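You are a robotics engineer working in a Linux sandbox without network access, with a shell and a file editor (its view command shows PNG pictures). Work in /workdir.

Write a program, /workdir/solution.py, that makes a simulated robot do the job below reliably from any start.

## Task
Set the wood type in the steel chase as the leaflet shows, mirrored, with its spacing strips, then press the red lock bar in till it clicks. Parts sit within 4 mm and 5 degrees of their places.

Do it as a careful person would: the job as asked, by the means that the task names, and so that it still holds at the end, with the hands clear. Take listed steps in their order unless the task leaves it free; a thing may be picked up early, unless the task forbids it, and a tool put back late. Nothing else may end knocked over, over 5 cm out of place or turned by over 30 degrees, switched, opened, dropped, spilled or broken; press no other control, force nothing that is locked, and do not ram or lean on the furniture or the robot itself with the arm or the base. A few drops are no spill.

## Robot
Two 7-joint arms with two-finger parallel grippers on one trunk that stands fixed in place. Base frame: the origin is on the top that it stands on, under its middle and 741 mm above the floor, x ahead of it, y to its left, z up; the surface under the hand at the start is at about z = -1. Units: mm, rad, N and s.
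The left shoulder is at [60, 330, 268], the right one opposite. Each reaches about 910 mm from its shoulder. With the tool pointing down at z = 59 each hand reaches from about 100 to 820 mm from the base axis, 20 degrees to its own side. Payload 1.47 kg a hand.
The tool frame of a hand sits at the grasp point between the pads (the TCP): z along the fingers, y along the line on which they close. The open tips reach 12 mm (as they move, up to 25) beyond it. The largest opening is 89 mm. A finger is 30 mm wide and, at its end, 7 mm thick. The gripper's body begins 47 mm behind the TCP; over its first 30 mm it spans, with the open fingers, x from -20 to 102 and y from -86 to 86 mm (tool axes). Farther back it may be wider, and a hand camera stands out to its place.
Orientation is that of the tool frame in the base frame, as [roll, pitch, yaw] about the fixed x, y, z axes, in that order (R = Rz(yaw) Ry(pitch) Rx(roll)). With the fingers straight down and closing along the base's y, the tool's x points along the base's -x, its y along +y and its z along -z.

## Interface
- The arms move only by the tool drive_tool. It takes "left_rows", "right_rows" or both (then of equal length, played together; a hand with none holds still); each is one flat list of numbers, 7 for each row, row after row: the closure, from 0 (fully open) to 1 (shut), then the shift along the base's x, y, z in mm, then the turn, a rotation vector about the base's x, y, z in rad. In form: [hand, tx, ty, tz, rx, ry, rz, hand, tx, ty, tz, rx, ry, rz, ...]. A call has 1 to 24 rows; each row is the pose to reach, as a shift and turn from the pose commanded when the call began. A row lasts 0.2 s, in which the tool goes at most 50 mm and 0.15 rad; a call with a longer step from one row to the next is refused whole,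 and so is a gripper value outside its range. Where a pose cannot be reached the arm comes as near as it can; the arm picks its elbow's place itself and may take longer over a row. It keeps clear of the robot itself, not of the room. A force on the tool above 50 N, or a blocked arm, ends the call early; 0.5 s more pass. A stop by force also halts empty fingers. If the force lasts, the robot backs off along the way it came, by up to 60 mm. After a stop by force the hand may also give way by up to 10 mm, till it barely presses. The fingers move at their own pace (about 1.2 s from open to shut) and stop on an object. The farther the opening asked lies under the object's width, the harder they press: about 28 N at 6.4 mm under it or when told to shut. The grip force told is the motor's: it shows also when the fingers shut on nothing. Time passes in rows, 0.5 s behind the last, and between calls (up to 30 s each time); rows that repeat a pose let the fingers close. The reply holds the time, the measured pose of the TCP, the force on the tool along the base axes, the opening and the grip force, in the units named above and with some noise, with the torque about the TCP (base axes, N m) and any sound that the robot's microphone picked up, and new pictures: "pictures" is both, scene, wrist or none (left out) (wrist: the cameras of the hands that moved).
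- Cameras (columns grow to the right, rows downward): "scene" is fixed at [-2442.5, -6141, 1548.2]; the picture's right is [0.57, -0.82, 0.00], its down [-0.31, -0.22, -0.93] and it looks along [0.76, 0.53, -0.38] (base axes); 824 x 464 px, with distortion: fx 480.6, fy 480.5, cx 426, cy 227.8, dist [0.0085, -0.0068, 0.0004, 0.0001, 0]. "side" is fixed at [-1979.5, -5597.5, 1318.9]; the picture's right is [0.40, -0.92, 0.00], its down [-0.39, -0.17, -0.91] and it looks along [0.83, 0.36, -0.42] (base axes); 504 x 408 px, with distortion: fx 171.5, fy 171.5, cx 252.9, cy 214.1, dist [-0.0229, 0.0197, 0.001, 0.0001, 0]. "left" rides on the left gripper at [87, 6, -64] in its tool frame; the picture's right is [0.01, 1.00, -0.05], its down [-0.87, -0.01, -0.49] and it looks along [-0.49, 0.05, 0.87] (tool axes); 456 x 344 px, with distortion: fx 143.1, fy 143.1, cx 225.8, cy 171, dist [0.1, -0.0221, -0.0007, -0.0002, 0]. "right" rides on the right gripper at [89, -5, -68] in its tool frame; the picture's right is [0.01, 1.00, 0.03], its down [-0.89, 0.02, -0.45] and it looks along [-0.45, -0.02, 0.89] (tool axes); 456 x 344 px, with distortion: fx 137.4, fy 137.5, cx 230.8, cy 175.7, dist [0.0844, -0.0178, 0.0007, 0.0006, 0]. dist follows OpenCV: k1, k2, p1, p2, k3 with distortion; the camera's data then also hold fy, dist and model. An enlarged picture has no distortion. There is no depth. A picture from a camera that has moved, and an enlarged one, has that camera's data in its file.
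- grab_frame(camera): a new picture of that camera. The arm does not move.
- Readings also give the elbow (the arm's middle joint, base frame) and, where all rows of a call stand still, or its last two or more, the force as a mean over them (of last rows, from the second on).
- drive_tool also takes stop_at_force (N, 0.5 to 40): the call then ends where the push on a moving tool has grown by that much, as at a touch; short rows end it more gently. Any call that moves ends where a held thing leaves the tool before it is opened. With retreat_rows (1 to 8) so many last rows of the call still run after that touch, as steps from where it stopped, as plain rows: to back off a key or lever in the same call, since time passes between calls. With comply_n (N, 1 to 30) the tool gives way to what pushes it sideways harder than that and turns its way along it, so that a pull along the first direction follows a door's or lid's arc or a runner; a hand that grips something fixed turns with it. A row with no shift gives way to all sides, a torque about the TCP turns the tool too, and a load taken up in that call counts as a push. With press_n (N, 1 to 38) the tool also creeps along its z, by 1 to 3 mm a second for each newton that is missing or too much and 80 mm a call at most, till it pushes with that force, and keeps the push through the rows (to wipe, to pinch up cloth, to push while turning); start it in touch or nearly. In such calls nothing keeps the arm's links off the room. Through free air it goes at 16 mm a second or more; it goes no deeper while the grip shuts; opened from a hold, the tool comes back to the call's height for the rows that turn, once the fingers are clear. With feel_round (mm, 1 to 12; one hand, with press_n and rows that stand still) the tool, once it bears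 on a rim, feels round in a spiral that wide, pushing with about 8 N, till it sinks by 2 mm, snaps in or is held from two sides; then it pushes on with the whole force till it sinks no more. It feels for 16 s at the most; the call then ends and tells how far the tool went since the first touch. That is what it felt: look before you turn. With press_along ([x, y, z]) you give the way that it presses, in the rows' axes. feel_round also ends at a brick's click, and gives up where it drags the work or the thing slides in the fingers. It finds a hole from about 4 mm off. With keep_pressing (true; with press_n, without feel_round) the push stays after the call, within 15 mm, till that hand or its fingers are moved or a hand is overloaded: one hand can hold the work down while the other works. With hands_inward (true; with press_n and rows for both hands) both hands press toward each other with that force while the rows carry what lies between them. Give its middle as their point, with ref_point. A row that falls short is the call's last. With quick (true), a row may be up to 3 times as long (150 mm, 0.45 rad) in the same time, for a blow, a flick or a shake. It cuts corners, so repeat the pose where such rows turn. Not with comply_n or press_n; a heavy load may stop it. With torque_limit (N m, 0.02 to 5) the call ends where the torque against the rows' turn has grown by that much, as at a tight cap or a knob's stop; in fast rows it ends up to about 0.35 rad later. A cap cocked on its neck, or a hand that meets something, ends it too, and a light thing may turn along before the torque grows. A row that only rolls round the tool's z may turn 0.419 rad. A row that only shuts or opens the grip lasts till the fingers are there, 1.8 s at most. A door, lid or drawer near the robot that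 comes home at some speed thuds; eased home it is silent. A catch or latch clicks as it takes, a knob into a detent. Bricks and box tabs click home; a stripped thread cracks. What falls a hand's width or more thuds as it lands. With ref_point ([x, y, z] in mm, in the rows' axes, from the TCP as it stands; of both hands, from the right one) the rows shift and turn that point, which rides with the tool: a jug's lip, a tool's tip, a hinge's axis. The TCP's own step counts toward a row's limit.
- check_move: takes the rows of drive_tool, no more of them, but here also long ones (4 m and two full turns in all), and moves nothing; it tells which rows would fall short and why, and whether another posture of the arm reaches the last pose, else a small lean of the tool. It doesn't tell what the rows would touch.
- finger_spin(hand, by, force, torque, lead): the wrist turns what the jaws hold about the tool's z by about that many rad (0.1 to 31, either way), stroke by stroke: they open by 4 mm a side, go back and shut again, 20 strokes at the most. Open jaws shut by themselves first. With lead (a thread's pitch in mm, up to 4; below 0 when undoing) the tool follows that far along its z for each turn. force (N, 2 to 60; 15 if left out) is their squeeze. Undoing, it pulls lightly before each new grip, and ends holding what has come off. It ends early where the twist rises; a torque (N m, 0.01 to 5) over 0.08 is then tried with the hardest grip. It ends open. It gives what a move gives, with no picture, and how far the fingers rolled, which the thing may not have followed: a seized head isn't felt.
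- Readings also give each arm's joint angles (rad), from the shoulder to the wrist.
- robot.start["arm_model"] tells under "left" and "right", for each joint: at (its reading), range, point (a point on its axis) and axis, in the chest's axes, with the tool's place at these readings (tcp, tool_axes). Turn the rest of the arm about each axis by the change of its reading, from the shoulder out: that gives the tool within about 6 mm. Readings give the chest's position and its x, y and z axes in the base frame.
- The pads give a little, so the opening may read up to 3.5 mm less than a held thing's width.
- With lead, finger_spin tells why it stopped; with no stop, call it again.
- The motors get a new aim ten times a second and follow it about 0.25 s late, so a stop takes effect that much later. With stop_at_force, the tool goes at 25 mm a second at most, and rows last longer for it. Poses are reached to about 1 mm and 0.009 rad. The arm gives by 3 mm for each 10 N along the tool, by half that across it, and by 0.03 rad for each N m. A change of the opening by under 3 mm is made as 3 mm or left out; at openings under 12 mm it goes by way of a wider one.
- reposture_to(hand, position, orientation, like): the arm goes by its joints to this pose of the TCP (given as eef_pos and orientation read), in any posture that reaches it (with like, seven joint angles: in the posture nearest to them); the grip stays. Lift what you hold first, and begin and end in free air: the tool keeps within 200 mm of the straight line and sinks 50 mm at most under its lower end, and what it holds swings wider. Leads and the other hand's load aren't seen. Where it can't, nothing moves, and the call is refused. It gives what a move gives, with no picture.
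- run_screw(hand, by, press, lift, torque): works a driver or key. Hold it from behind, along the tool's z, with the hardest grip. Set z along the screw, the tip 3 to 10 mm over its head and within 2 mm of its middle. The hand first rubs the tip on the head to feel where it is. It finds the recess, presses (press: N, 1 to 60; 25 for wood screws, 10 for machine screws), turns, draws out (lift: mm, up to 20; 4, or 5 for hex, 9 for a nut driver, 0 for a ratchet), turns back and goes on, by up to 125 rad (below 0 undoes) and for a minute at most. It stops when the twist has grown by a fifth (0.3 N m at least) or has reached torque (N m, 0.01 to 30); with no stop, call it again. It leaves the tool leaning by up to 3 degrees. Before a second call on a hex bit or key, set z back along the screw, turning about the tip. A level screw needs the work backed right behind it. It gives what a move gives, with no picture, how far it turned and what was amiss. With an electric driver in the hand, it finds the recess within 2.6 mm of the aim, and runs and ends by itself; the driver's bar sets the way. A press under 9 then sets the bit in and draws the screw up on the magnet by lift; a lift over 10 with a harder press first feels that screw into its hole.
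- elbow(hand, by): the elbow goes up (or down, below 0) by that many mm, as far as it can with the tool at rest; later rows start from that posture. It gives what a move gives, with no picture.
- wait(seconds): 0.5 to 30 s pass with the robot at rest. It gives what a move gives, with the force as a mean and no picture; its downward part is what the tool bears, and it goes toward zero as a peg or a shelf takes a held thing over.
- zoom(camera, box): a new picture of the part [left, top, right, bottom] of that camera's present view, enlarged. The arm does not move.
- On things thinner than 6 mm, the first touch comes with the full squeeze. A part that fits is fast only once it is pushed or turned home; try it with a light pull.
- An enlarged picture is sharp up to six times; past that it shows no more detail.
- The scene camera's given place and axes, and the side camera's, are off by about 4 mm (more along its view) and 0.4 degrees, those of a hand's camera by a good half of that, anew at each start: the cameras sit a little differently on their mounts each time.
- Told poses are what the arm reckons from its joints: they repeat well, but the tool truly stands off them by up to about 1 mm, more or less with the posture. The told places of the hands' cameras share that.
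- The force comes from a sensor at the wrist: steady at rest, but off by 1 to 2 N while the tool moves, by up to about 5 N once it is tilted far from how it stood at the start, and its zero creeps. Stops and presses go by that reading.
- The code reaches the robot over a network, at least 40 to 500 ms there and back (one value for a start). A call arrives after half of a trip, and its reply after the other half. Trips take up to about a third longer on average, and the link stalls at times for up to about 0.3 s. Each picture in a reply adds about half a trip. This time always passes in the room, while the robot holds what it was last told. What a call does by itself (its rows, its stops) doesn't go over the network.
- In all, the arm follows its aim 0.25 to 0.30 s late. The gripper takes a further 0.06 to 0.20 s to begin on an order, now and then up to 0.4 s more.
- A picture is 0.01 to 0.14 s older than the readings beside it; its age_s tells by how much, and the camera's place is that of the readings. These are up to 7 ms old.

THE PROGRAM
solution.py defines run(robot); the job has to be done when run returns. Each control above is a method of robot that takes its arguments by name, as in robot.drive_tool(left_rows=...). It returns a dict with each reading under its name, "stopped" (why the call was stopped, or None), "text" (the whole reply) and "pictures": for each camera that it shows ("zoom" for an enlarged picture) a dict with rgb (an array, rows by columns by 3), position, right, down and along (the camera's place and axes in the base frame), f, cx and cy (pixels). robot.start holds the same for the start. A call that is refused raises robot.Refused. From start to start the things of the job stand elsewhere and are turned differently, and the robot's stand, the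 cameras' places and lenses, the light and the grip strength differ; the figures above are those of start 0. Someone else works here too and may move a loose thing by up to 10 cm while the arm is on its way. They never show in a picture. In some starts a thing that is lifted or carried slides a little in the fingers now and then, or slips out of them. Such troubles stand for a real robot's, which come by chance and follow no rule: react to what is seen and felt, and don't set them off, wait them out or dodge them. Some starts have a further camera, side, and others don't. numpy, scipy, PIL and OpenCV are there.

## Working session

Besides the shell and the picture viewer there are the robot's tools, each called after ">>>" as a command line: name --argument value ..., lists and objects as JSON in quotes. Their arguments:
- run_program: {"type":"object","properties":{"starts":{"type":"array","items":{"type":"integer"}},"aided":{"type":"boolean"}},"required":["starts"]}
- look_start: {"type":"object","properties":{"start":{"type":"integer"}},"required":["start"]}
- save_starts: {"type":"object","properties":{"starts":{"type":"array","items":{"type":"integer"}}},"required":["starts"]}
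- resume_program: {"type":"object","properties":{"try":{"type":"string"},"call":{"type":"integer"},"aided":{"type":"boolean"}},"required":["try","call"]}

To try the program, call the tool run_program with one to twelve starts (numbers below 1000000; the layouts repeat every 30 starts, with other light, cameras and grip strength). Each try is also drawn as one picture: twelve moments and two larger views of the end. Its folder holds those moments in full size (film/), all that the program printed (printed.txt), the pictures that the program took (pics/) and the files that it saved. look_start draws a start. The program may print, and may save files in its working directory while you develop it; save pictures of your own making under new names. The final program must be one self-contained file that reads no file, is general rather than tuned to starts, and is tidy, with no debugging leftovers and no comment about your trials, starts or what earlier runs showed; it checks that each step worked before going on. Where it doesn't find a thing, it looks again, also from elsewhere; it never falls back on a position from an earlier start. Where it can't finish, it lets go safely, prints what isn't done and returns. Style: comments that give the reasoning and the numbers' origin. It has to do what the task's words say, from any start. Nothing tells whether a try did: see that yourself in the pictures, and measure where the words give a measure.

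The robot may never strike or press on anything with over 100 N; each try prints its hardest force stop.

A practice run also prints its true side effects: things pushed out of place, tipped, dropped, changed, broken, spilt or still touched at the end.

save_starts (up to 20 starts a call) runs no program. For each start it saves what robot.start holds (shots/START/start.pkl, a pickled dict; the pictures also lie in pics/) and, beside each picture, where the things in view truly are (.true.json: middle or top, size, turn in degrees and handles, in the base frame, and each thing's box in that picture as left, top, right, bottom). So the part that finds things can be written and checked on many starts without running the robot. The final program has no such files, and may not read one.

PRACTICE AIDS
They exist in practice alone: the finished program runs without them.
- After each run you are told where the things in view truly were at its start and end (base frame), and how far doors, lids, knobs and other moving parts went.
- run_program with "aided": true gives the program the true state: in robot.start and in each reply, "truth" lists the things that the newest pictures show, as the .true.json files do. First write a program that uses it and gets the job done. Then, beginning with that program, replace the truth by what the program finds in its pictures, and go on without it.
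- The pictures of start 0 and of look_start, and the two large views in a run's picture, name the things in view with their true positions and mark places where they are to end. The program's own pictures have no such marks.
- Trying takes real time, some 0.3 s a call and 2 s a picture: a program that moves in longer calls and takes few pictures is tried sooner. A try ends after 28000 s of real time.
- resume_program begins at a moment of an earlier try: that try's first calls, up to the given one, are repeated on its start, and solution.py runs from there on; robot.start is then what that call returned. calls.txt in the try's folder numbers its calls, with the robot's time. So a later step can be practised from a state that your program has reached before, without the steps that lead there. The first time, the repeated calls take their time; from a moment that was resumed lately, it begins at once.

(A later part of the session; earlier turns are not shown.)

```bash
cd /workdir && wc -l src/*.py && cat src/10_geometry.py src/20_things.py
```

```text
  104 src/10_geometry.py
  202 src/20_things.py
  307 src/30_vision.py
  241 src/40_arm.py
  401 src/50_bench.py
  475 src/60_job.py
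 1730 total
import itertools
from contextlib import suppress
from functools import partial

import cv2
import numpy as np
from scipy.spatial.transform import Rotation


class Trouble(Exception):
    """A step did not work; the caller looks again and tries anew."""


class GiveUp(Exception):
    """The job cannot be finished."""


# --------------------------------------------------------------------------------------
# Poses are 4 x 4 matrices; lengths are in mm, angles in rad.
# --------------------------------------------------------------------------------------

def pose(x=0.0, y=0.0, z=0.0, rx=0.0, ry=0.0, rz=0.0):
    """The pose with this origin and this rotation vector."""
    matrix = np.eye(4)
    matrix[:3, :3] = cv2.Rodrigues(np.array([rx, ry, rz], float))[0]
    matrix[:3, 3] = x, y, z
    return matrix


def apply(matrix, points):
    return np.asarray(points, float) @ matrix[:3, :3].T + matrix[:3, 3]


def rotvec(matrix):
    return Rotation.from_matrix(matrix[..., :3, :3]).as_rotvec()


def yaw_of(matrix):
    return np.arctan2(matrix[1, 0], matrix[0, 0])


def lean_of(matrix):
    """The angle between a pose's z axis and straight up."""
    return np.arccos(np.clip(matrix[2, 2], -1, 1))


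def apart(a, b):
    """The level distance between two poses."""
    return np.hypot(*(a[:2, 3] - b[:2, 3]))


def angle_between(a, b):
    return norm(rotvec(inv(a) @ b))


def wrap(angle):
    return (angle + np.pi) % (2 * np.pi) - np.pi


inv = np.linalg.inv
norm = np.linalg.norm
UP = np.array([0.0, 0.0, 1.0])
DOWN = pose(rx=np.pi)  # the tool with its fingers down and its camera toward +x
CUBE = np.array(list(itertools.product((-1, 1), repeat=3)))
WAYS_UP = [pose(0, 0, 0, *turn) for turn in Rotation.create_group("O").as_rotvec()]  # the 24 turns of a cube


def raised(matrix, height):
    return pose(z=height) @ matrix


def box(frame, low, high, rounding=0.0):
    """A solid between two corners given in frame, as (pose of its middle, half sizes,
    radius of its upright edges)."""
    low, high = np.array(low, float), np.array(high, float)
    return frame @ pose(*(low + high) / 2), np.abs(high - low) / 2, rounding


def drum(frame, radius, height):
    return box(frame, (-radius, -radius, -10), (radius, radius, height), radius)


def box_distance(points, solid):
    """The distance of points from a box; below zero inside it."""
    frame, half, rounding = solid
    x, y, z = np.moveaxis(np.abs(apply(inv(frame), points)) - half + [rounding, rounding, 0], -1, 0)

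    def corner(a, b):
        return np.hypot(np.maximum(a, 0), np.maximum(b, 0)) + np.minimum(np.maximum(a, b), 0)

    return corner(corner(x, y) - rounding, z)


def hidden(eye, points, solids):
    """Which points have one of the boxes between them and the eye."""
    result = np.zeros(len(points), bool)
    for frame, half, _ in solids:
        start = apply(inv(frame), eye)
        ray = apply(inv(frame), points) - start + 1e-9
        a, b = (-half - start) / ray, (half - start) / ray
        enter, leave = np.minimum(a, b).max(1), np.maximum(a, b).min(1)
        result |= (enter < leave) & (leave > 0) & (enter < 1 - 2.0 / norm(ray, axis=1))
    return result



# --------------------------------------------------------------------------------------
# The things. Sizes and outlines were measured in enlarged pictures. A thing's frame has
# its origin in the middle of its foot, with x to the right and y up as the leaflet's
# view "from above" shows it.
# --------------------------------------------------------------------------------------

# Weights of red, green and blue that are high inside an outline. The coloured ones add
# up to zero, so that shadows on the grey table make no edges. GREY is lighter or darker.
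WOOD, NAVY, GREEN, RED = (1, 0, -1), (-1, 0, 1), (-1, 1, 0), (1, -1, 0)
BLACK, WHITE, SHEET, GREY = (-1, 0, 0), (0.3, 0.4, 0.3), (0, 0.3, 0.7), (1 / 3,) * 3

# The corners of the mirrored letter faces, as x y pairs; a hole follows after a bar.
FACES = {
    "A": (40, "-4.3 18.5 -17.3 -18.5 -10.1 -18.5 -6.8 -9 6.7 -9 10 -18.5 17.2 -18.5 4.2 18.5"
              "| 0 12 5 -3.3 -5 -3.3"),
    "C": (28, "0 18.4 -5.5 17.1 -9.2 13.3 -11 8.6 -7 6.7 -4.5 10.9 -.5 12.6 3.6 10.8 6.2 4.5 6.2 -4.5 3.6 -10.8 "
              "-.5 -12.6 -4.5 -10.9 -7 -6.1 -11 -8.3 -9.2 -13.3 -5.5 -17.1 0 -18.4 5.2 -16.8 9.2 -11.8 "
              "11.2 -4 11.2 4 9.2 11.8 5.2 16.8"),
    "E": (24, "-8.8 18.5 -8.8 12.4 4.5 12.4 4.5 3 -7.8 3 -7.8 -2.8 4.5 -2.8 4.5 -12.4 -9.4 -12.4 -9.4 -18.5 "
              "9.4 -18.5 9.4 18.5"),
    "K": (34, "-13.2 18.5 -.4 2.8 -14.3 -18.5 -6.9 -18.5 4.2 -1.6 8.1 -5.8 8.1 -18.5 14.4 -18.5 14.4 18.5 "
              "8.1 18.5 8.1 2 -6 18.5"),
    "R": (32, "-2.5 18.5 -7.3 17 -10.8 13 -11.9 8 -10.6 1.5 -5.9 -3.2 -13.4 -18.5 -6.8 -18.5 .2 -4.4 7.4 -4.4 "
              "7.4 -18.5 13.4 -18.5 13.4 18.5 | 7.4 12.5 7.4 1.4 -1.8 1.4 -4.8 3.4 -5.9 7 -4.8 10.7 -1.6 12.5"),
    "T": (26, "-10.5 18.5 -10.5 12.4 -2.5 12.4 -2.5 -18.5 2.5 -18.5 2.5 12.4 10.5 12.4 10.5 18.5"),
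    "U": (30, "-12.5 18.5 -12.5 -6 -11 -12 -7.2 -16.4 -2.5 -18.4 2.5 -18.4 7.2 -16.4 11 -12 12.5 -6 12.5 18.5 "
              "6.5 18.5 6.4 -6 4.6 -10.6 1.7 -12.4 -1.7 -12.4 -4.6 -10.6 -6.4 -6 -6.5 18.5"),
    "W": (44, "-19.3 18.5 -11.9 -18.5 -5.1 -18.5 0 8.5 5.1 -18.5 11.9 -18.5 19.3 18.5 13.4 18.5 8.4 -9.5 "
              "3.1 18.5 -3.1 18.5 -8.4 -9.5 -13.4 18.5"),
    "Y": (36, "-15.2 18.5 -3.5 -3.4 -3.5 -18.5 3.5 -18.5 3.5 -3.4 15.2 18.5 8.3 18.5 0 3 -8.3 18.5"),
}


def rectangle(x0, y0, x1, y1):
    return np.array([(x0, y0), (x1, y0), (x1, y1), (x0, y1)], float)


def ring(count, radius):
    angles = np.arange(count) * 2 * np.pi / count
    return np.c_[np.cos(angles), np.sin(angles)] * radius


# An outline is a list of points on edges. Each edge parts two faces, of which the first
# looks outward; feature numbers tell the sides of a body from what is on top of it (0).
OUTLINE = np.dtype([("point", float, 3), ("along", float, 3), ("faces", float, (2, 3)),
                    ("tint", float, 3), ("feature", int)])


def shape(corners, foot, top, tint, features=0):
    """The outline of a raised or painted shape that lies to the left of its sides."""
    corners = np.pad(np.array(corners, float), ((0, 0), (0, 3 - len(corners[0]))))
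    rows = []
    for a, b, (low, feature, _) in zip(corners, np.roll(corners, -1, 0), np.broadcast(foot, features, corners[:, 0])):
        length = norm(b - a)
        along = (b - a) / length
        for point in np.linspace(a, b, 2 + max(1, round(min(length / 2, 8 + length / 8))))[1:-1]:
            rows += [(point + z * UP, along, (np.cross(along, UP), side * UP), tint, feature)
                     for z, side in ((top, 1), (low, -1))]
    return np.array(rows, OUTLINE)


def body(width, depth, height, tint, foot=0.0):
    """The outline of a block, with its upright edges."""
    corners = rectangle(-width / 2, -depth / 2, width / 2, depth / 2)
    uprights = [((x, y, z), UP, ((np.sign(x), 0, 0), (0, np.sign(y), 0)), tint, 5)
                for x, y in corners for z in np.arange(4, height - 1, 2.5)]
    return np.r_[shape(corners, foot, height, tint, (1, 2, 3, 4)), np.array(uprights, OUTLINE)]


def moved(outline, where):
    outline = outline.copy()
    outline["point"] = apply(where, outline["point"])
    for field in ("along", "faces"):
        outline[field] = outline[field] @ where[:3, :3].T
    return outline


def silhouette(outline, eye):
    """The part of an outline that shows from an eye, given in the same frame: the edges
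    with just one face toward it, unless they are seen too much from their end or side."""
    view = eye - outline["point"]
    view /= norm(view, axis=1, keepdims=True)
    facing = np.einsum("nij,nj->ni", outline["faces"], view) > 0
    from_above = (np.cross(outline["faces"][:, 0], outline["along"]) * view).sum(1) > 0.3
    return outline[(facing[:, 0] != facing[:, 1]) & (np.abs((outline["along"] * view).sum(1)) < 0.9)
                   & ((outline["feature"] > 0) | from_above)]


class Kind:
    """A sort of thing. It looks the same after a turn by period. It is searched for by its
    key, the level top edges of its first shape, which is about twice grain wide."""

    def __init__(self, name, size, period, grain, first, *others):
        self.name, self.size, self.period, self.grain = name, np.array(size, float), period, grain
        self.first, self.outline = first, np.concatenate([first, *others])
        self.key = first[(first["faces"][:, 1, 2] > 0) & (first["point"][:, 2] == first["point"][0, 2])]
        self.key_middle = pose(*self.key["point"][:, :2].mean(0), first["point"][:2, 2].mean())
        self.middle = pose(z=size[2] / 2)

    def stands(self):
        """The faces that it can lie on, foot first: a frame in the middle of each, with z
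        up, and the size along that frame's axes. Long parts don't stand on end."""
        size = self.size - [0, 0, 9 * (self.name == "lock bar")]  # less the handle
        for x, y in [(0, 0), (1, 0), (-1, 0), (2, 0)] + [(0, 1), (0, -1)] * (self.name in TYPE):
            turn = pose(0, 0, size[2] / 2, x * np.pi / 2, y * np.pi / 2)
            turned = np.abs(size @ turn[:3, :3]).round()
            yield turn @ pose(z=-turned[2] / 2), turned


def make_kinds():
    # Type is 42 deep, with a body 21 high and a face that stands 2 higher.
    for name, (width, face) in FACES.items():
        face = np.concatenate([shape(np.array(text.split(), float).reshape(-1, 2), 21, 23, NAVY)
                               for text in face.split("|")])
        yield Kind(name, (width, 42, 23), 2 * np.pi, 2, face, body(width, 42, 21, WOOD))
    star = ring(16, np.tile([[1], [0.46]], (8, 1))) * [13.5, 17.5]
    yield Kind("star", (32, 42, 23), np.pi, 2, shape(star, 21, 23, RED), body(32, 42, 21, GREY))
    yield Kind("green strip", (149, 20, 12), np.pi, 7, body(149, 20, 12, GREEN))
    yield Kind("brown strip", (158, 20, 12), np.pi, 7, body(158, 20, 12, WOOD))
    # The lock bar's long lower edges are chamfered, and its handle stands off the middle.
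    yield Kind("lock bar", (158, 24, 21), 2 * np.pi, 7, body(158, 24, 12, RED, (2.8, 0, 2.8, 0)),
               shape(rectangle(-20, -9, 20, 1), 12, 21, BLACK))
    # The dark steel has faint edges; the red band on the bed and the red label are sharp.
    yield Kind("chase", (212, 182, 16), 2 * np.pi, 5,
               shape(rectangle(-66, -71.5, 86, -53.5), 4.2, 4.2, RED, (1, 2, 3, 4)),
               shape(rectangle(-15.2, -87.7, 35.2, -77.3), 16.2, 16.2, RED))
    # What stands about: an A3 sheet that leans back, tins with a white disc, a pad of paper.
    sheet = [(-210, -96, 0), (210, -96, 0), (210, 56, 265), (-210, 56, 265)]
    yield Kind("leaflet", (420, 193, 265), 2 * np.pi, 7, shape(sheet, 0, 0, SHEET, (1, 2, 3, 4)))
    yield Kind("tin", (82, 82, 60), 0.1, 4, shape(ring(24, 32.3), 60, 60, WHITE))
    yield Kind("proof pad", (210, 148, 12), np.pi, 7, body(210, 148, 12, WHITE))


KINDS = {kind.name: kind for kind in make_kinds()}
TYPE = [*FACES, "star"]
BYSTANDERS = ["leaflet", "tin", "tin", "proof pad", "A", "T"]
BED, RIM = 4.0, 16.0  # the heights of the chase's bed and walls; it is 180 x 150 inside


class Thing:
    """Something on the table. where is None for as long as it has to be looked for."""

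    def __init__(self, name):
        self.name, self.kind = name, KINDS[name]
        self.where = None
        self.confirmed = False  # a search has just found it where a single view had not

    def is_confirmed(self):
        """A confirmation counts once."""
        confirmed, self.confirmed = self.confirmed, False
        return confirmed

    def corners(self, margin=0.0):
        half = self.kind.size / 2
        return CUBE * (half + [margin, margin, 0]) + [0, 0, half[2]]

    def solids(self):
        x, y, z = self.kind.size / [2, 2, 1]
        if self.name == "chase":
            return [box(self.where, (-x, -y, 0), (x, y, BED)),
                    *(box(self.where, (s * 90, -y, 0), (s * x, y, RIM)) for s in (-1, 1)),
                    *(box(self.where, (-x, s * 75, 0), (x, s * y, RIM)) for s in (-1, 1))]
        if self.name == "leaflet":  # the foot, and the sheet with the struts behind it
            return [box(self.where, (-x, -y, 0), (x, y, 4)),
                    box(self.where @ pose(y=-y, rx=-0.52), (-x, 0, 0), (x, 70, 306))]
        if self.name == "lock bar":
            return [box(self.where, (-x, -y, 0), (x, y, 12)), box(self.where, (-20, -10, 0), (20, 2, z))]
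        if self.name in TYPE:  # the body; the thin face hides next to nothing
            z -= 2
        return [box(self.where, (-x, -y, 0), (x, y, z), x if self.name == "tin" else 0)]

    def balls(self):
        """The long edges of a part as balls (x, y, z, radius), for keeping it clear."""
        x, y, z = self.kind.size / [2, 2, 1] - 4
        return np.array(list(itertools.product(np.linspace(-x, x, int(x / 9) + 2), (-y, y), (4, z), [4])))


class Slot:
    """A place in the chase, with all parts pushed to its left and top walls. That leaves
    2 mm of play at the end of each row and behind the lock bar."""

    def __init__(self, name, x, y, turn=0.0, free=(False, True)):
        self.name, self.seat = name, pose(x, y, BED, rz=turn)
        self.free = np.array(free)  # whether the bed is still bare to its right, and below it
        self.part = None  # the part that is meant for it
        self.offset = None  # its pose, seen from the seat, once it is set
        self.catches = self.pushes = 0  # how often the part has caught, and was pushed home


def leaflet_steps():
    """The slots in the leaflet's order: CURRY and WEEK with a star, read from the right."""
    yield Slot("green strip", -80, 0, np.pi / 2, free=(True, False))
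    for top, row in ((75, "Y R R U C"), (13, "star K E E W")):
        yield Slot("brown strip", 10, top - 10)
        left = -70
        for name in row.split():
            width = KINDS[name].size[0]
            yield Slot(name, left + width / 2, top - 41, free=(name != row[-1], True))
            left += width
    yield Slot("lock bar", 10, -61)
```

```bash
cd /workdir && cat src/60_job.py | head -420
```

```text
# --------------------------------------------------------------------------------------
# The job
# --------------------------------------------------------------------------------------

RELEASE = 7.0  # how far the fingers open in the chase; more would push on the type


class Grip:
    """A way to take a part: the tool's pose in the part's frame, the width gripped and the
    opening before. tips is the middle between the fingertips, at the height of their
    lowest corner, seen from the stand: the face on which the part is to be laid down."""

    def __init__(self, tips, width, turn, tilt=0.0, slack=13, stand=pose()):
        self.tips, self.width, self.gap, self.stand = tips, width, width + slack, stand
        self.awkwardness = 1.2 * abs(tilt) + norm(tips[:2]) / 70
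        self.tool = (stand @ raised(pose(*tips, rz=turn), PAD_HALF * abs(np.sin(tilt)))
                     @ pose(ry=tilt) @ DOWN @ pose(z=-tip_reach(width - 2)))


def setting_grips(kind):
    """The grips with which a part can go into the chase. Those that lean, or are off the
    middle, are for a chase that stands close to the robot."""
    if kind.name in TYPE:  # above the strips, and not past the side that meets the last letter
        places, y, z, width, slack = [max(0, PAD_HALF + 1.5 - kind.size[0] / 2)], 0, 13.5, 42, 13
    elif kind.name == "lock bar":  # so high on its handle that the fingers' backs clear the type
        places, y, z, width, slack = [0], -4, 15, 12, 8
    else:
        places, y, z, width, slack = [0, -45, 45], 0, 3, 20, 13
    for way, turn in ((1, 0), (-1, np.pi)):
        yield from (Grip((x, y, z), width, turn, 0, slack) for x in places)
        # A leaning pad grips with its lower corner, which is 9 mm off its middle.
        yield from (Grip((-9 * np.sign(tilt) * way, y, min(z, 13.5)), width, turn, tilt, slack)
                    for tilt in (-0.8, -0.5, 0.5, 0.8))


def fetching_grips(kind):
    """Grips to bring a part out from where no setting grip can take it: narrow, high and
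    offset ones for a crowd, and leaning ones for the robot's foot. By leaning one way and
    then the other, the hand also turns fallen type over, a quarter turn at a time."""
    for stand, (length, depth, height) in kind.stands():
        if kind.name in TYPE:
            sides = [((depth, length)[quarter % 2], quarter * np.pi / 2) for quarter in range(4)]
            leaning, upright = [(0, 0, 6)], [(x, 0, z) for x in (0, -8, 8) for z in (6, height - 8.5)]
        else:
            sides, z = [(depth, 0), (depth, np.pi)], 3 if height < depth else height - 7
            leaning, upright = [(x, 0, z) for x in (0, -35, 35)], [(x, 0, z) for x in range(-45, 46, 15)]
        for width, turn in sides:
            yield from (Grip(tips, width, turn, tilt, 13, stand) for tips in leaning for tilt in np.arange(-7, 6) * 0.15)
            yield from (Grip(apply(pose(rz=turn), tips), width, turn, 0, 6, stand) for tips in upright)


def ways_to_lay(part):
    """The poses in which a part can be let go over a place, the most upright first. A long
    part on its edge can't be turned flat in the hand, but topples once it leans by 0.55."""
    turns = [inv(stand) for stand, _ in part.kind.stands()]
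    if part.name not in TYPE:
        turns += [pose(rx=roll) @ turn for turn in turns[1:] for roll in (-0.65, 0.65)]
    for turn in sorted(turns, key=lean_of):
        corners = apply(turn, part.corners())
        yield pose(*-corners.mean(0)[:2], -corners[:, 2].min()) @ turn


class Job(Bench):
    # Taking and laying down.

    def room_at_slot(self, arm, slot, tool, width):
        """The room for the hand at a slot, with the tool at this pose on the part. The chase
        and the parts don't count: the fingers are meant to come close to them."""
        way = self.way_in(slot)
        tools = [self.chase.where @ at @ tool for at in (raised(way[0], -26), way[-1])]
        return self.room_at(arm, tools, width + RELEASE, [self.chase, *self.parts]).min()

    def setters(self, slot):
        """The best arms and grips for putting a part into its slot, each with a cost."""
        options = [(self.room_at_slot(arm, slot, grip.tool, grip.width), arm, grip)
                   for arm in self.arms for grip in setting_grips(KINDS[slot.name])]
        options = [(grip.awkwardness - room, arm, grip) for room, arm, grip in options if room > TIGHT]
        least = min((cost for cost, *_ in options), default=0)
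        return [option for option in options if option[0] < least + 0.4]

    def room_for_taking(self, slot, arm, grip, lies, places):
        """The room for a grip on a part that lies in this pose on each of the places. On the
        lock bar's handle the fingers just fit beside the set type."""
        but = [slot.part, *(other.part for other in self.filled() if slot.name == "lock bar")]
        return self.room_at(arm, [place @ lies @ grip.tool for place in places], grip.gap, but)

    def choose_grip(self, slot):
        """An arm and a grip that can also set the part, or else ones that can fetch it."""
        part, options = slot.part, []
        for cost, arm, grip in self.setters(slot):
            room = self.room_for_taking(slot, arm, grip, pose(), [part.where])[0]
            if room > TIGHT:
                cost += apart(part.where, pose(*arm.shoulder)) / 2000 + 0.2 * (arm is not self.busy)
                options.append((cost - room, arm, grip))
        if not options:
            grips = [grip for grip in fetching_grips(part.kind) if lean_of(part.where @ grip.tool @ DOWN) < MOST_LEAN]
            for arm, gap in itertools.product(self.arms, {grip.gap for grip in grips}):
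                some = [grip for grip in grips if grip.gap == gap]
                tools = [part.where @ grip.tool for grip in some]
                for grip, tool, room in zip(some, tools, self.room_at(arm, tools, gap)):
                    cost = 2 * lean_of(grip.stand) + max(lean_of(tool @ DOWN), grip.awkwardness) + grip.tips[2] / 40
                    options += [(cost - room, arm, grip)] * bool(room > TIGHT)
        if options:
            return min(options, key=lambda option: option[0])[1:]
        # The map may be out of date, or every grip may have failed by bad luck.
        for arm in self.arms:
            arm.mishaps.clear()
        self.search(part, part.where)
        raise Trouble(f"no hand can get at the {part.name}")

    def pick(self, slot):
        part = slot.part
        arm, grip = self.choose_grip(slot)
        planned, trusted = part.where @ grip.tool, part.confirmed
        if grip.gap < arm.gap:
            arm.set_gap(grip.gap)
        self.travel(arm, way_up(planned)[1])
        arm.set_gap(grip.gap)
        self.sight(arm, part)
        if self.remedy(slot) != self.pick:
            return
        tool = part.where @ grip.tool
        rooms = self.room_at(arm, [tool, planned], grip.gap)
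        if angle_between(tool, planned) > 0.5 or rooms[0] < min(TIGHT, rooms[1]) - 0.1:
            raise Trouble(f"the {part.name} lies otherwise than it seemed")
        back, above = way_up(tool)
        if arm.drive(raised(above, -8), back, tool, step=DESCENT, stop_at_force=6)["stopped"]:
            arm.mishaps.append(tool)
            arm.drive(back, above, step=12)
            raise Trouble(f"the fingers met something on the way down to the {part.name}")
        arm.set_gap(grip.width - 8)  # the full squeeze
        if abs(arm.gap - grip.width + 1) > 3.5:
            self.let_go(arm, max(grip.gap, arm.gap + 6))
            raise Trouble(f"the fingers missed the {part.name}")
        arm.held, arm.hold = part, inv(grip.tool)
        if not self.sight_held(arm) and not (trusted or part.is_confirmed()):
            arm.held = None
            self.let_go(arm, grip.gap)
            self.search_again(part)
        if self.in_chase(part, part.where):  # straight up, so as not to drag its neighbours along
            back = raised(tool, 30)
        arm.drive(back, above, step=12)

    def let_go(self, arm, gap):
        if arm.held:
            arm.held.where = arm.tool @ arm.hold
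        arm.held = None
        arm.set_gap(gap)
        arm.drive(*way_up(arm.aim), step=12)

    def free_places(self, part):
        """Poses for a part on the bare table, the handiest first. Only what lies between
        other things is sure to be table."""
        known = [thing.where[:2, 3] for thing in self.lying()] + [arm.shoulder[:2] for arm in self.arms]
        hull = cv2.convexHull(np.float32(known))
        places = [pose(x, y, self.busy.table, rz=turn * np.pi / 4)
                  for x in range(100, 600, 25) for y in range(-600, 601, 25) for turn in range(8)
                  if cv2.pointPolygonTest(hull, (x, y), True) > 20]
        points = np.array([apply(place, part.balls()[:, :3]) for place in places])
        free = np.min([box_distance(points, solid).min(1) for solid in self.solids() + self.feet()], 0) - 4
        costs = [apart(place, self.busy.aim) + apart(place, self.chase.where) / 2 - 8 * min(space, 40)
                 for place, space in zip(places, free)]
        return [places[i] for i in np.argsort(costs) if free[i] > 12]

    def best_place(self, arm, places, tool, next_grips):
        """The first of the places where there is ample room for the tool at this pose on it, and
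        then for one of the next grips; or else the best one, if any."""
        place, best = None, 0
        for some in (places[i:i + 60] for i in range(0, min(len(places), 1500), 60)):
            here = self.room_at(arm, [raised(at, 2) @ tool for at in some], arm.gap + 12)
            then = np.max([np.full(len(some), 0.01)] + [room_for(some) for room_for in next_grips], 0)
            rooms = np.minimum(here, then).clip(None, 0.55) * (here > TIGHT)
            if rooms.max() > best:
                place, best = some[rooms.argmax()], rooms.max()
            if best > 0.5:
                break
        return place

    def set_aside(self, arm):
        """Lay the held part as upright as the grip allows, and where a hand can take it again:
        to set it, or else to turn it over further."""
        part = arm.held
        slot = next(slot for slot in self.slots if slot.part is part)
        places, balls = self.free_places(part), hand_balls(arm.gap + 12)
        for way in ways_to_lay(part):
            tool, lies = way @ inv(arm.hold), way if part.name in TYPE else pose()
            if lean_of(tool @ DOWN) > MOST_LEAN or min(apply(tool, balls[:, :3])[:, 2] - balls[:, 3]) < -1:
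                continue
            grips = [option[1:] for option in self.setters(slot)]
            if lean_of(lies) > 1:
                grips = [(other, grip) for other in self.arms for grip in fetching_grips(part.kind)
                         if lean_of(grip.stand) < lean_of(lies) - 1 and 0.6 < lean_of(lies @ grip.tool @ DOWN) < 0.9]
            place = self.best_place(arm, places, tool, [partial(self.room_for_taking, slot, *grip, lies) for grip in grips])
            if place is not None:
                break
        else:
            raise GiveUp(f"there is no free place for the {part.name}")
        self.travel(arm, raised(place @ tool, HOVER))
        self.sight_held(arm)
        tool = place @ way @ inv(arm.hold)
        arm.drive(raised(tool, HOVER - 8), raised(tool, 1), step=DESCENT, stop_at_force=5)
        if arm.tool[2, 3] > tool[2, 3] + 10:
            arm.mishaps += [tool] * 2
            arm.drive(raised(tool, HOVER), step=12)
            self.recognise(self.look_round(place))
            raise Trouble(f"something lay where the {part.name} was to be laid down")
        arm.held, part.where = None, place @ lies
        self.let_go(arm, arm.gap + 12)

    def empty_hands(self):
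        if self.holder():
            self.set_aside(self.holder())

    def search(self, thing, near):
        """A search goes high and far, so nothing is taken along."""
        self.empty_hands()
        super().search(thing, near)

    # Setting.

    def way_in(self, slot):
        """The poses, in the chase's frame, through which a part goes in. The play is hardly
        more than the arm's scatter, so a part comes down clear of its neighbours and then
        slides up to them; where it fills a gap, it finds one side first. If it has caught, it
        never got to that side, and it goes farther the next time."""
        def at(x, y, z):
            farther = slot.catches % 3 * np.array([-1, slot.name == "lock bar"]) * (not slot.free.all())
            return pose(x, y, z) @ slot.seat @ pose(*farther)

        over = RIM - BED + 2
        if slot.name in TYPE and slot.free[0]:
            return [at(3, -3, 27), at(3, -3, 2), at(-0.6, 0.6, 2), at(-0.3, 0.3, 1)]
        if slot.name in TYPE:  # rubbing on the last letter does no harm, but the wall would stop it
            return [at(4, -3, 27), at(4, -3, over), at(-0.8, -3, over), at(0.4, -3, over),
                    at(0.4, -3, 2), at(0.9, 0.6, 2), at(0.9, 0.3, 1)]

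        # Long parts go in with one end dipped, strips with room for a finger beside them.
        length = KINDS[slot.name].size[0]
        play, lane = {"green strip": (1, at(20, 0, 0)), "brown strip": (2, at(0, -20, 0)),
                      "lock bar": (2, at(0, -1, 0))}[slot.name]

        def dipped(clear, z, slope, y=0.0):
            return lane @ pose(clear - (length + play) / 2, y, z, ry=-slope) @ pose(length / 2)

        way = [dipped(4, 8, 0.06), dipped(-0.8, 8, 0.06), dipped(-0.8, 8, 0), dipped(play / 2, 8, 0)]
        if slot.name == "lock bar":  # it passes the type first, and rests 1.5 mm high on its catch
            return [dipped(4, 27, 0.06, -3), dipped(4, over, 0.06, -3), dipped(4, over, 0.06, 1.5),
                    dipped(4, over, 0.06), *way, dipped(play / 2, 2.5, 0)]
        return [dipped(4, 27, 0.06), *way, dipped(play / 2, 1, 0)]

    def can_set(self, arm, slot):
        """Whether the part sits in the fingers so that they fit into the chase with it."""
        tool = inv(arm.hold)
        pad = apply(tool, [(x, 0, tip_reach(arm.gap) - back) for x in range(-15, 16, 5) for back in (0, 4, 8)])
        fits = arm.held is slot.part and lean_of(tool @ DOWN) < 0.92 and abs(tool[1, 1]) > 0.9
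        if slot.name in TYPE:
            fits &= pad[:, 2].min() > 11 and all(pad[pad[:, 2] < 22, 0] > -slot.part.kind.size[0] / 2 - 1)
        elif slot.name == "lock bar":
            fits &= pad[:, 2].min() > 10
        return fits and self.room_at_slot(arm, slot, tool, arm.gap) > TIGHT / 2

    def set_in(self, arm, slot):
        way = self.way_in(slot)
        above = raised(way[0], HOVER - way[0][2, 3])
        self.travel(arm, self.chase.where @ above @ inv(arm.hold))
        self.sight(arm, self.chase)
        self.sight_held(arm)
        if not self.can_set(arm, slot):
            raise Trouble(f"the {slot.name} slid in the fingers")
        above, *tools = (self.chase.where @ at @ inv(arm.hold) for at in (above, *way))
        arm.drive(*tools, step=DESCENT, stop_at_force=14)
        if arm.tool[2, 3] > tools[-1][2, 3] + 5:
            arm.drive(raised(arm.aim, above[2, 3] - arm.aim[2, 3]), step=8)
            slot.catches += 1
            if slot.catches % 2 == 0:
                self.review()
            raise Trouble(f"the {slot.name} caught on something")
        self.let_go(arm, arm.gap + RELEASE)

    def misfit(self, slot):
        """How a part lies off its seat: its shift along the chase's axes, its turn and its lean."""
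        seen = inv(self.chase.where) @ slot.part.where
        folds = 2 * np.pi / slot.part.kind.period
        return *(seen - slot.seat)[:3, 3], wrap((yaw_of(seen) - yaw_of(slot.seat)) * folds) / folds, lean_of(seen)

    def remedy(self, slot):
        """What a measured part still needs; None if it is within the 2 mm of play and 3 degrees
        of its seat. What is left after pushing it to the stop is mostly the cameras' error, so
        the limits then widen, but keep under the 4 mm and 5 degrees that are asked for."""
        x, y, z, turn, lean = self.misfit(slot)
        if not (-4 < x < 28 and -28 < y < 4) or abs(z) > 3.5 or abs(turn) > 0.2 or lean > 0.04:
            return self.pick
        if slot.name == "lock bar":
            return self.pick if max(x, -y) > 4 else None
        lag = max(*slot.free * [x, -y], 42 * abs(turn))
        return self.push_home if lag > 2.2 + 0.4 * min(slot.pushes, 3) else None

    def poke(self, tips, length=0.0):
        """Bring shut fingers above a pose of their tips in the chase's frame, and look at the
        chase. Where room is short the hand leans, but never toward that pose's y, which is
        the way it will push for some length. Returns the arm, and its tool's pose in the chase's frame."""
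        tools = [tips @ pose(0, 0, 7 * np.sin(back), back, side) @ pose(-PAD_HALF * np.sign(side), 0, tip_reach(0))
                 @ pose(rz=turn) @ DOWN for back in (0, 0.4) for side in (0, -0.45, 0.45) for turn in (0, np.pi)]
        options = []
        for arm in self.arms:
            rooms = np.min([self.room_at(arm, self.chase.where @ pose(*tips[:3, 1] * far) @ tools, 0,
                                         [self.chase, *self.parts]) for far in (0, length)], 0)
            options += [(min(2 * room, 1) + 0.2 * (arm is self.busy) - lean_of(tool @ DOWN)
                         - 0.03 * angle_between(arm.aim, self.chase.where @ tool), arm, tool)
                        for tool, room in zip(tools, rooms)]
        _, arm, tool = max(options, key=lambda option: option[0])
        arm.set_gap(0)
        self.travel(arm, self.chase.where @ raised(tool, HOVER))
        self.sight(arm, self.chase)
        return arm, tool

    def push_home(self, slot):
        """Push a part that lies on the bed to the left or to the top, whichever is farther."""
        x, y, *_ = self.misfit(slot)
        axis = np.argmax(np.where(slot.free, [x, -y], -np.inf))
        way = np.array([(-1, 0, 0), (0, 1, 0)][axis])
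        lies = inv(self.chase.where) @ slot.part.where
        back, home = (min(apply(where, slot.part.corners()) @ way) for where in (lies, slot.seat))
        tips = pose(*lies[:2, 3], RIM + 2.5 if slot.name in TYPE else BED + 6, rz=(np.pi / 2, 0)[axis])
        tips[axis, 3] = (back - 11) * way[axis]  # a finger is 7 thick, and comes down 4 clear
        length = home - back + 4
        arm, tool = self.poke(tips, length)

        def along(length, height=0):
            return self.chase.where @ pose(*way * length + [0, 0, height]) @ tool

        if not arm.drive(along(0, HOVER - 8), along(0), step=DESCENT, stop_at_force=6)["stopped"]:
            if not arm.drive(along(length - 2), step=DESCENT, stop_at_force=6)["stopped"]:
                arm.drive(along(length + 4), step=FEELING, stop_at_force=6)
            length = min(length, (inv(self.chase.where) @ arm.tool - tool)[:3, 3] @ way)
            arm.drive(along(length - 4), step=5)
            slot.part.where = self.chase.where @ pose(*way * max(length - 4, 0)) @ lies
            slot.pushes += 1
        arm.drive(raised(arm.aim, HOVER + 10))

    def advance(self, slot):
        """Do the next thing that a slot needs. True once its part is seen on its seat."""
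        arm, part = self.holder(), slot.part
        if arm and self.can_set(arm, slot):
            self.set_in(arm, slot)
        elif arm:
            self.set_aside(arm)
        elif part.where is None:
            self.search(part, self.busy.aim)
        elif apart(part.where, self.chase.where @ slot.seat) > 40:
            self.pick(slot)
        else:
            if apart(self.busy.aim, part.where) > 45 or lean_of(self.busy.aim @ DOWN) > 0.6:
                arm = self.viewer(part.where)
                self.hover_near(arm, part.where, 110, np.clip(arm.polar(arm.aim)[3], -2.1, 2.1))
            self.sight(self.busy, self.chase)
            self.sight(self.busy, part)
            remedy = self.remedy(slot)
            if remedy:
                remedy(slot)
            else:
                slot.offset = inv(self.chase.where @ slot.seat) @ part.where
        return slot.offset is not None

    def fill(self, slot):
        if slot.part is None:  # of two like parts, the nearer one
            taken = [other.part for other in self.slots]
            slot.part = min((part for part in self.parts if part.name == slot.name and part not in taken),
                            key=lambda part: np.inf if part.where is None else apart(part.where, self.chase.where))
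        self.insist(partial(self.advance, slot), 40, f"the {slot.name} could not be set")

    def review(self):
        """Measure all that is set once more, and put right what has shifted. The last part
        comes first, since pushing it takes the others along."""
        self.empty_hands()
        pictures = self.look_round(self.chase.where)
        fit = self.measure(pictures, self.chase, [self.chase.where], reaches=(2.5, 1.5, 1))
        if fit.score < 0.6:
            self.search_again(self.chase)
        self.put(self.chase, fit.where)
        shifted = []
        for slot in self.filled():
            part = slot.part
            fit = self.measure(pictures, part, [part.where])
            if fit.score < 0.7:  # it can only have gone to the right, or down
                shifts = {(x * slot.free[0], -y * slot.free[1]) for x in (0, 7, 14) for y in (0, 7, 14)}
                fit = self.measure(pictures, part, [self.chase.where @ pose(*shift) @ slot.seat for shift in shifts])
            if fit.seen > 0.5 and (slot.name in TYPE or fit.score > 0.8):  # strips show little between the type
                part.where, slot.offset = fit.where, inv(self.chase.where @ slot.seat) @ fit.where
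                if fit.score < 0.6 or self.remedy(slot):
                    slot.offset, slot.pushes = None, 0
                    shifted.append(slot)
        for slot in reversed(shifted):
            self.fill(slot)

    def lock(self):
        """Press on the lock bar's handle with shut fingers. True once the click was heard."""
        slot = self.slots[-1]
        arm, tool = self.poke(slot.seat @ pose(*slot.offset[:2, 3]) @ pose(0, -4, 21))
        tool = self.chase.where @ tool
        if not arm.drive(raised(tool, HOVER - 8), raised(tool, 6), step=DESCENT, stop_at_force=6)["stopped"]:
            arm.drive(raised(tool, -3), step=FEELING, stop_at_force=3)
            if arm.tool[2, 3] > tool[2, 3] - 2:
                arm.drive(*[arm.aim] * 15, press_n=38, press_along=[0, 0, -1])  # a catch takes up to about 35 N
                if not arm.clicked:
                    arm.drive(raised(arm.aim, -GIVE * (45 - arm.force[2])), step=FEELING)
        with suppress(Trouble):
            arm.drive(*way_up(tool), step=8)
        return any(arm.clicked for arm in self.arms)

    # The whole.

    def insist(self, step, tries, failure):
        """Repeat a step till it doesn't return False or run into trouble."""
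        for _ in range(tries):
            try:
                if step() is not False:
                    return
```

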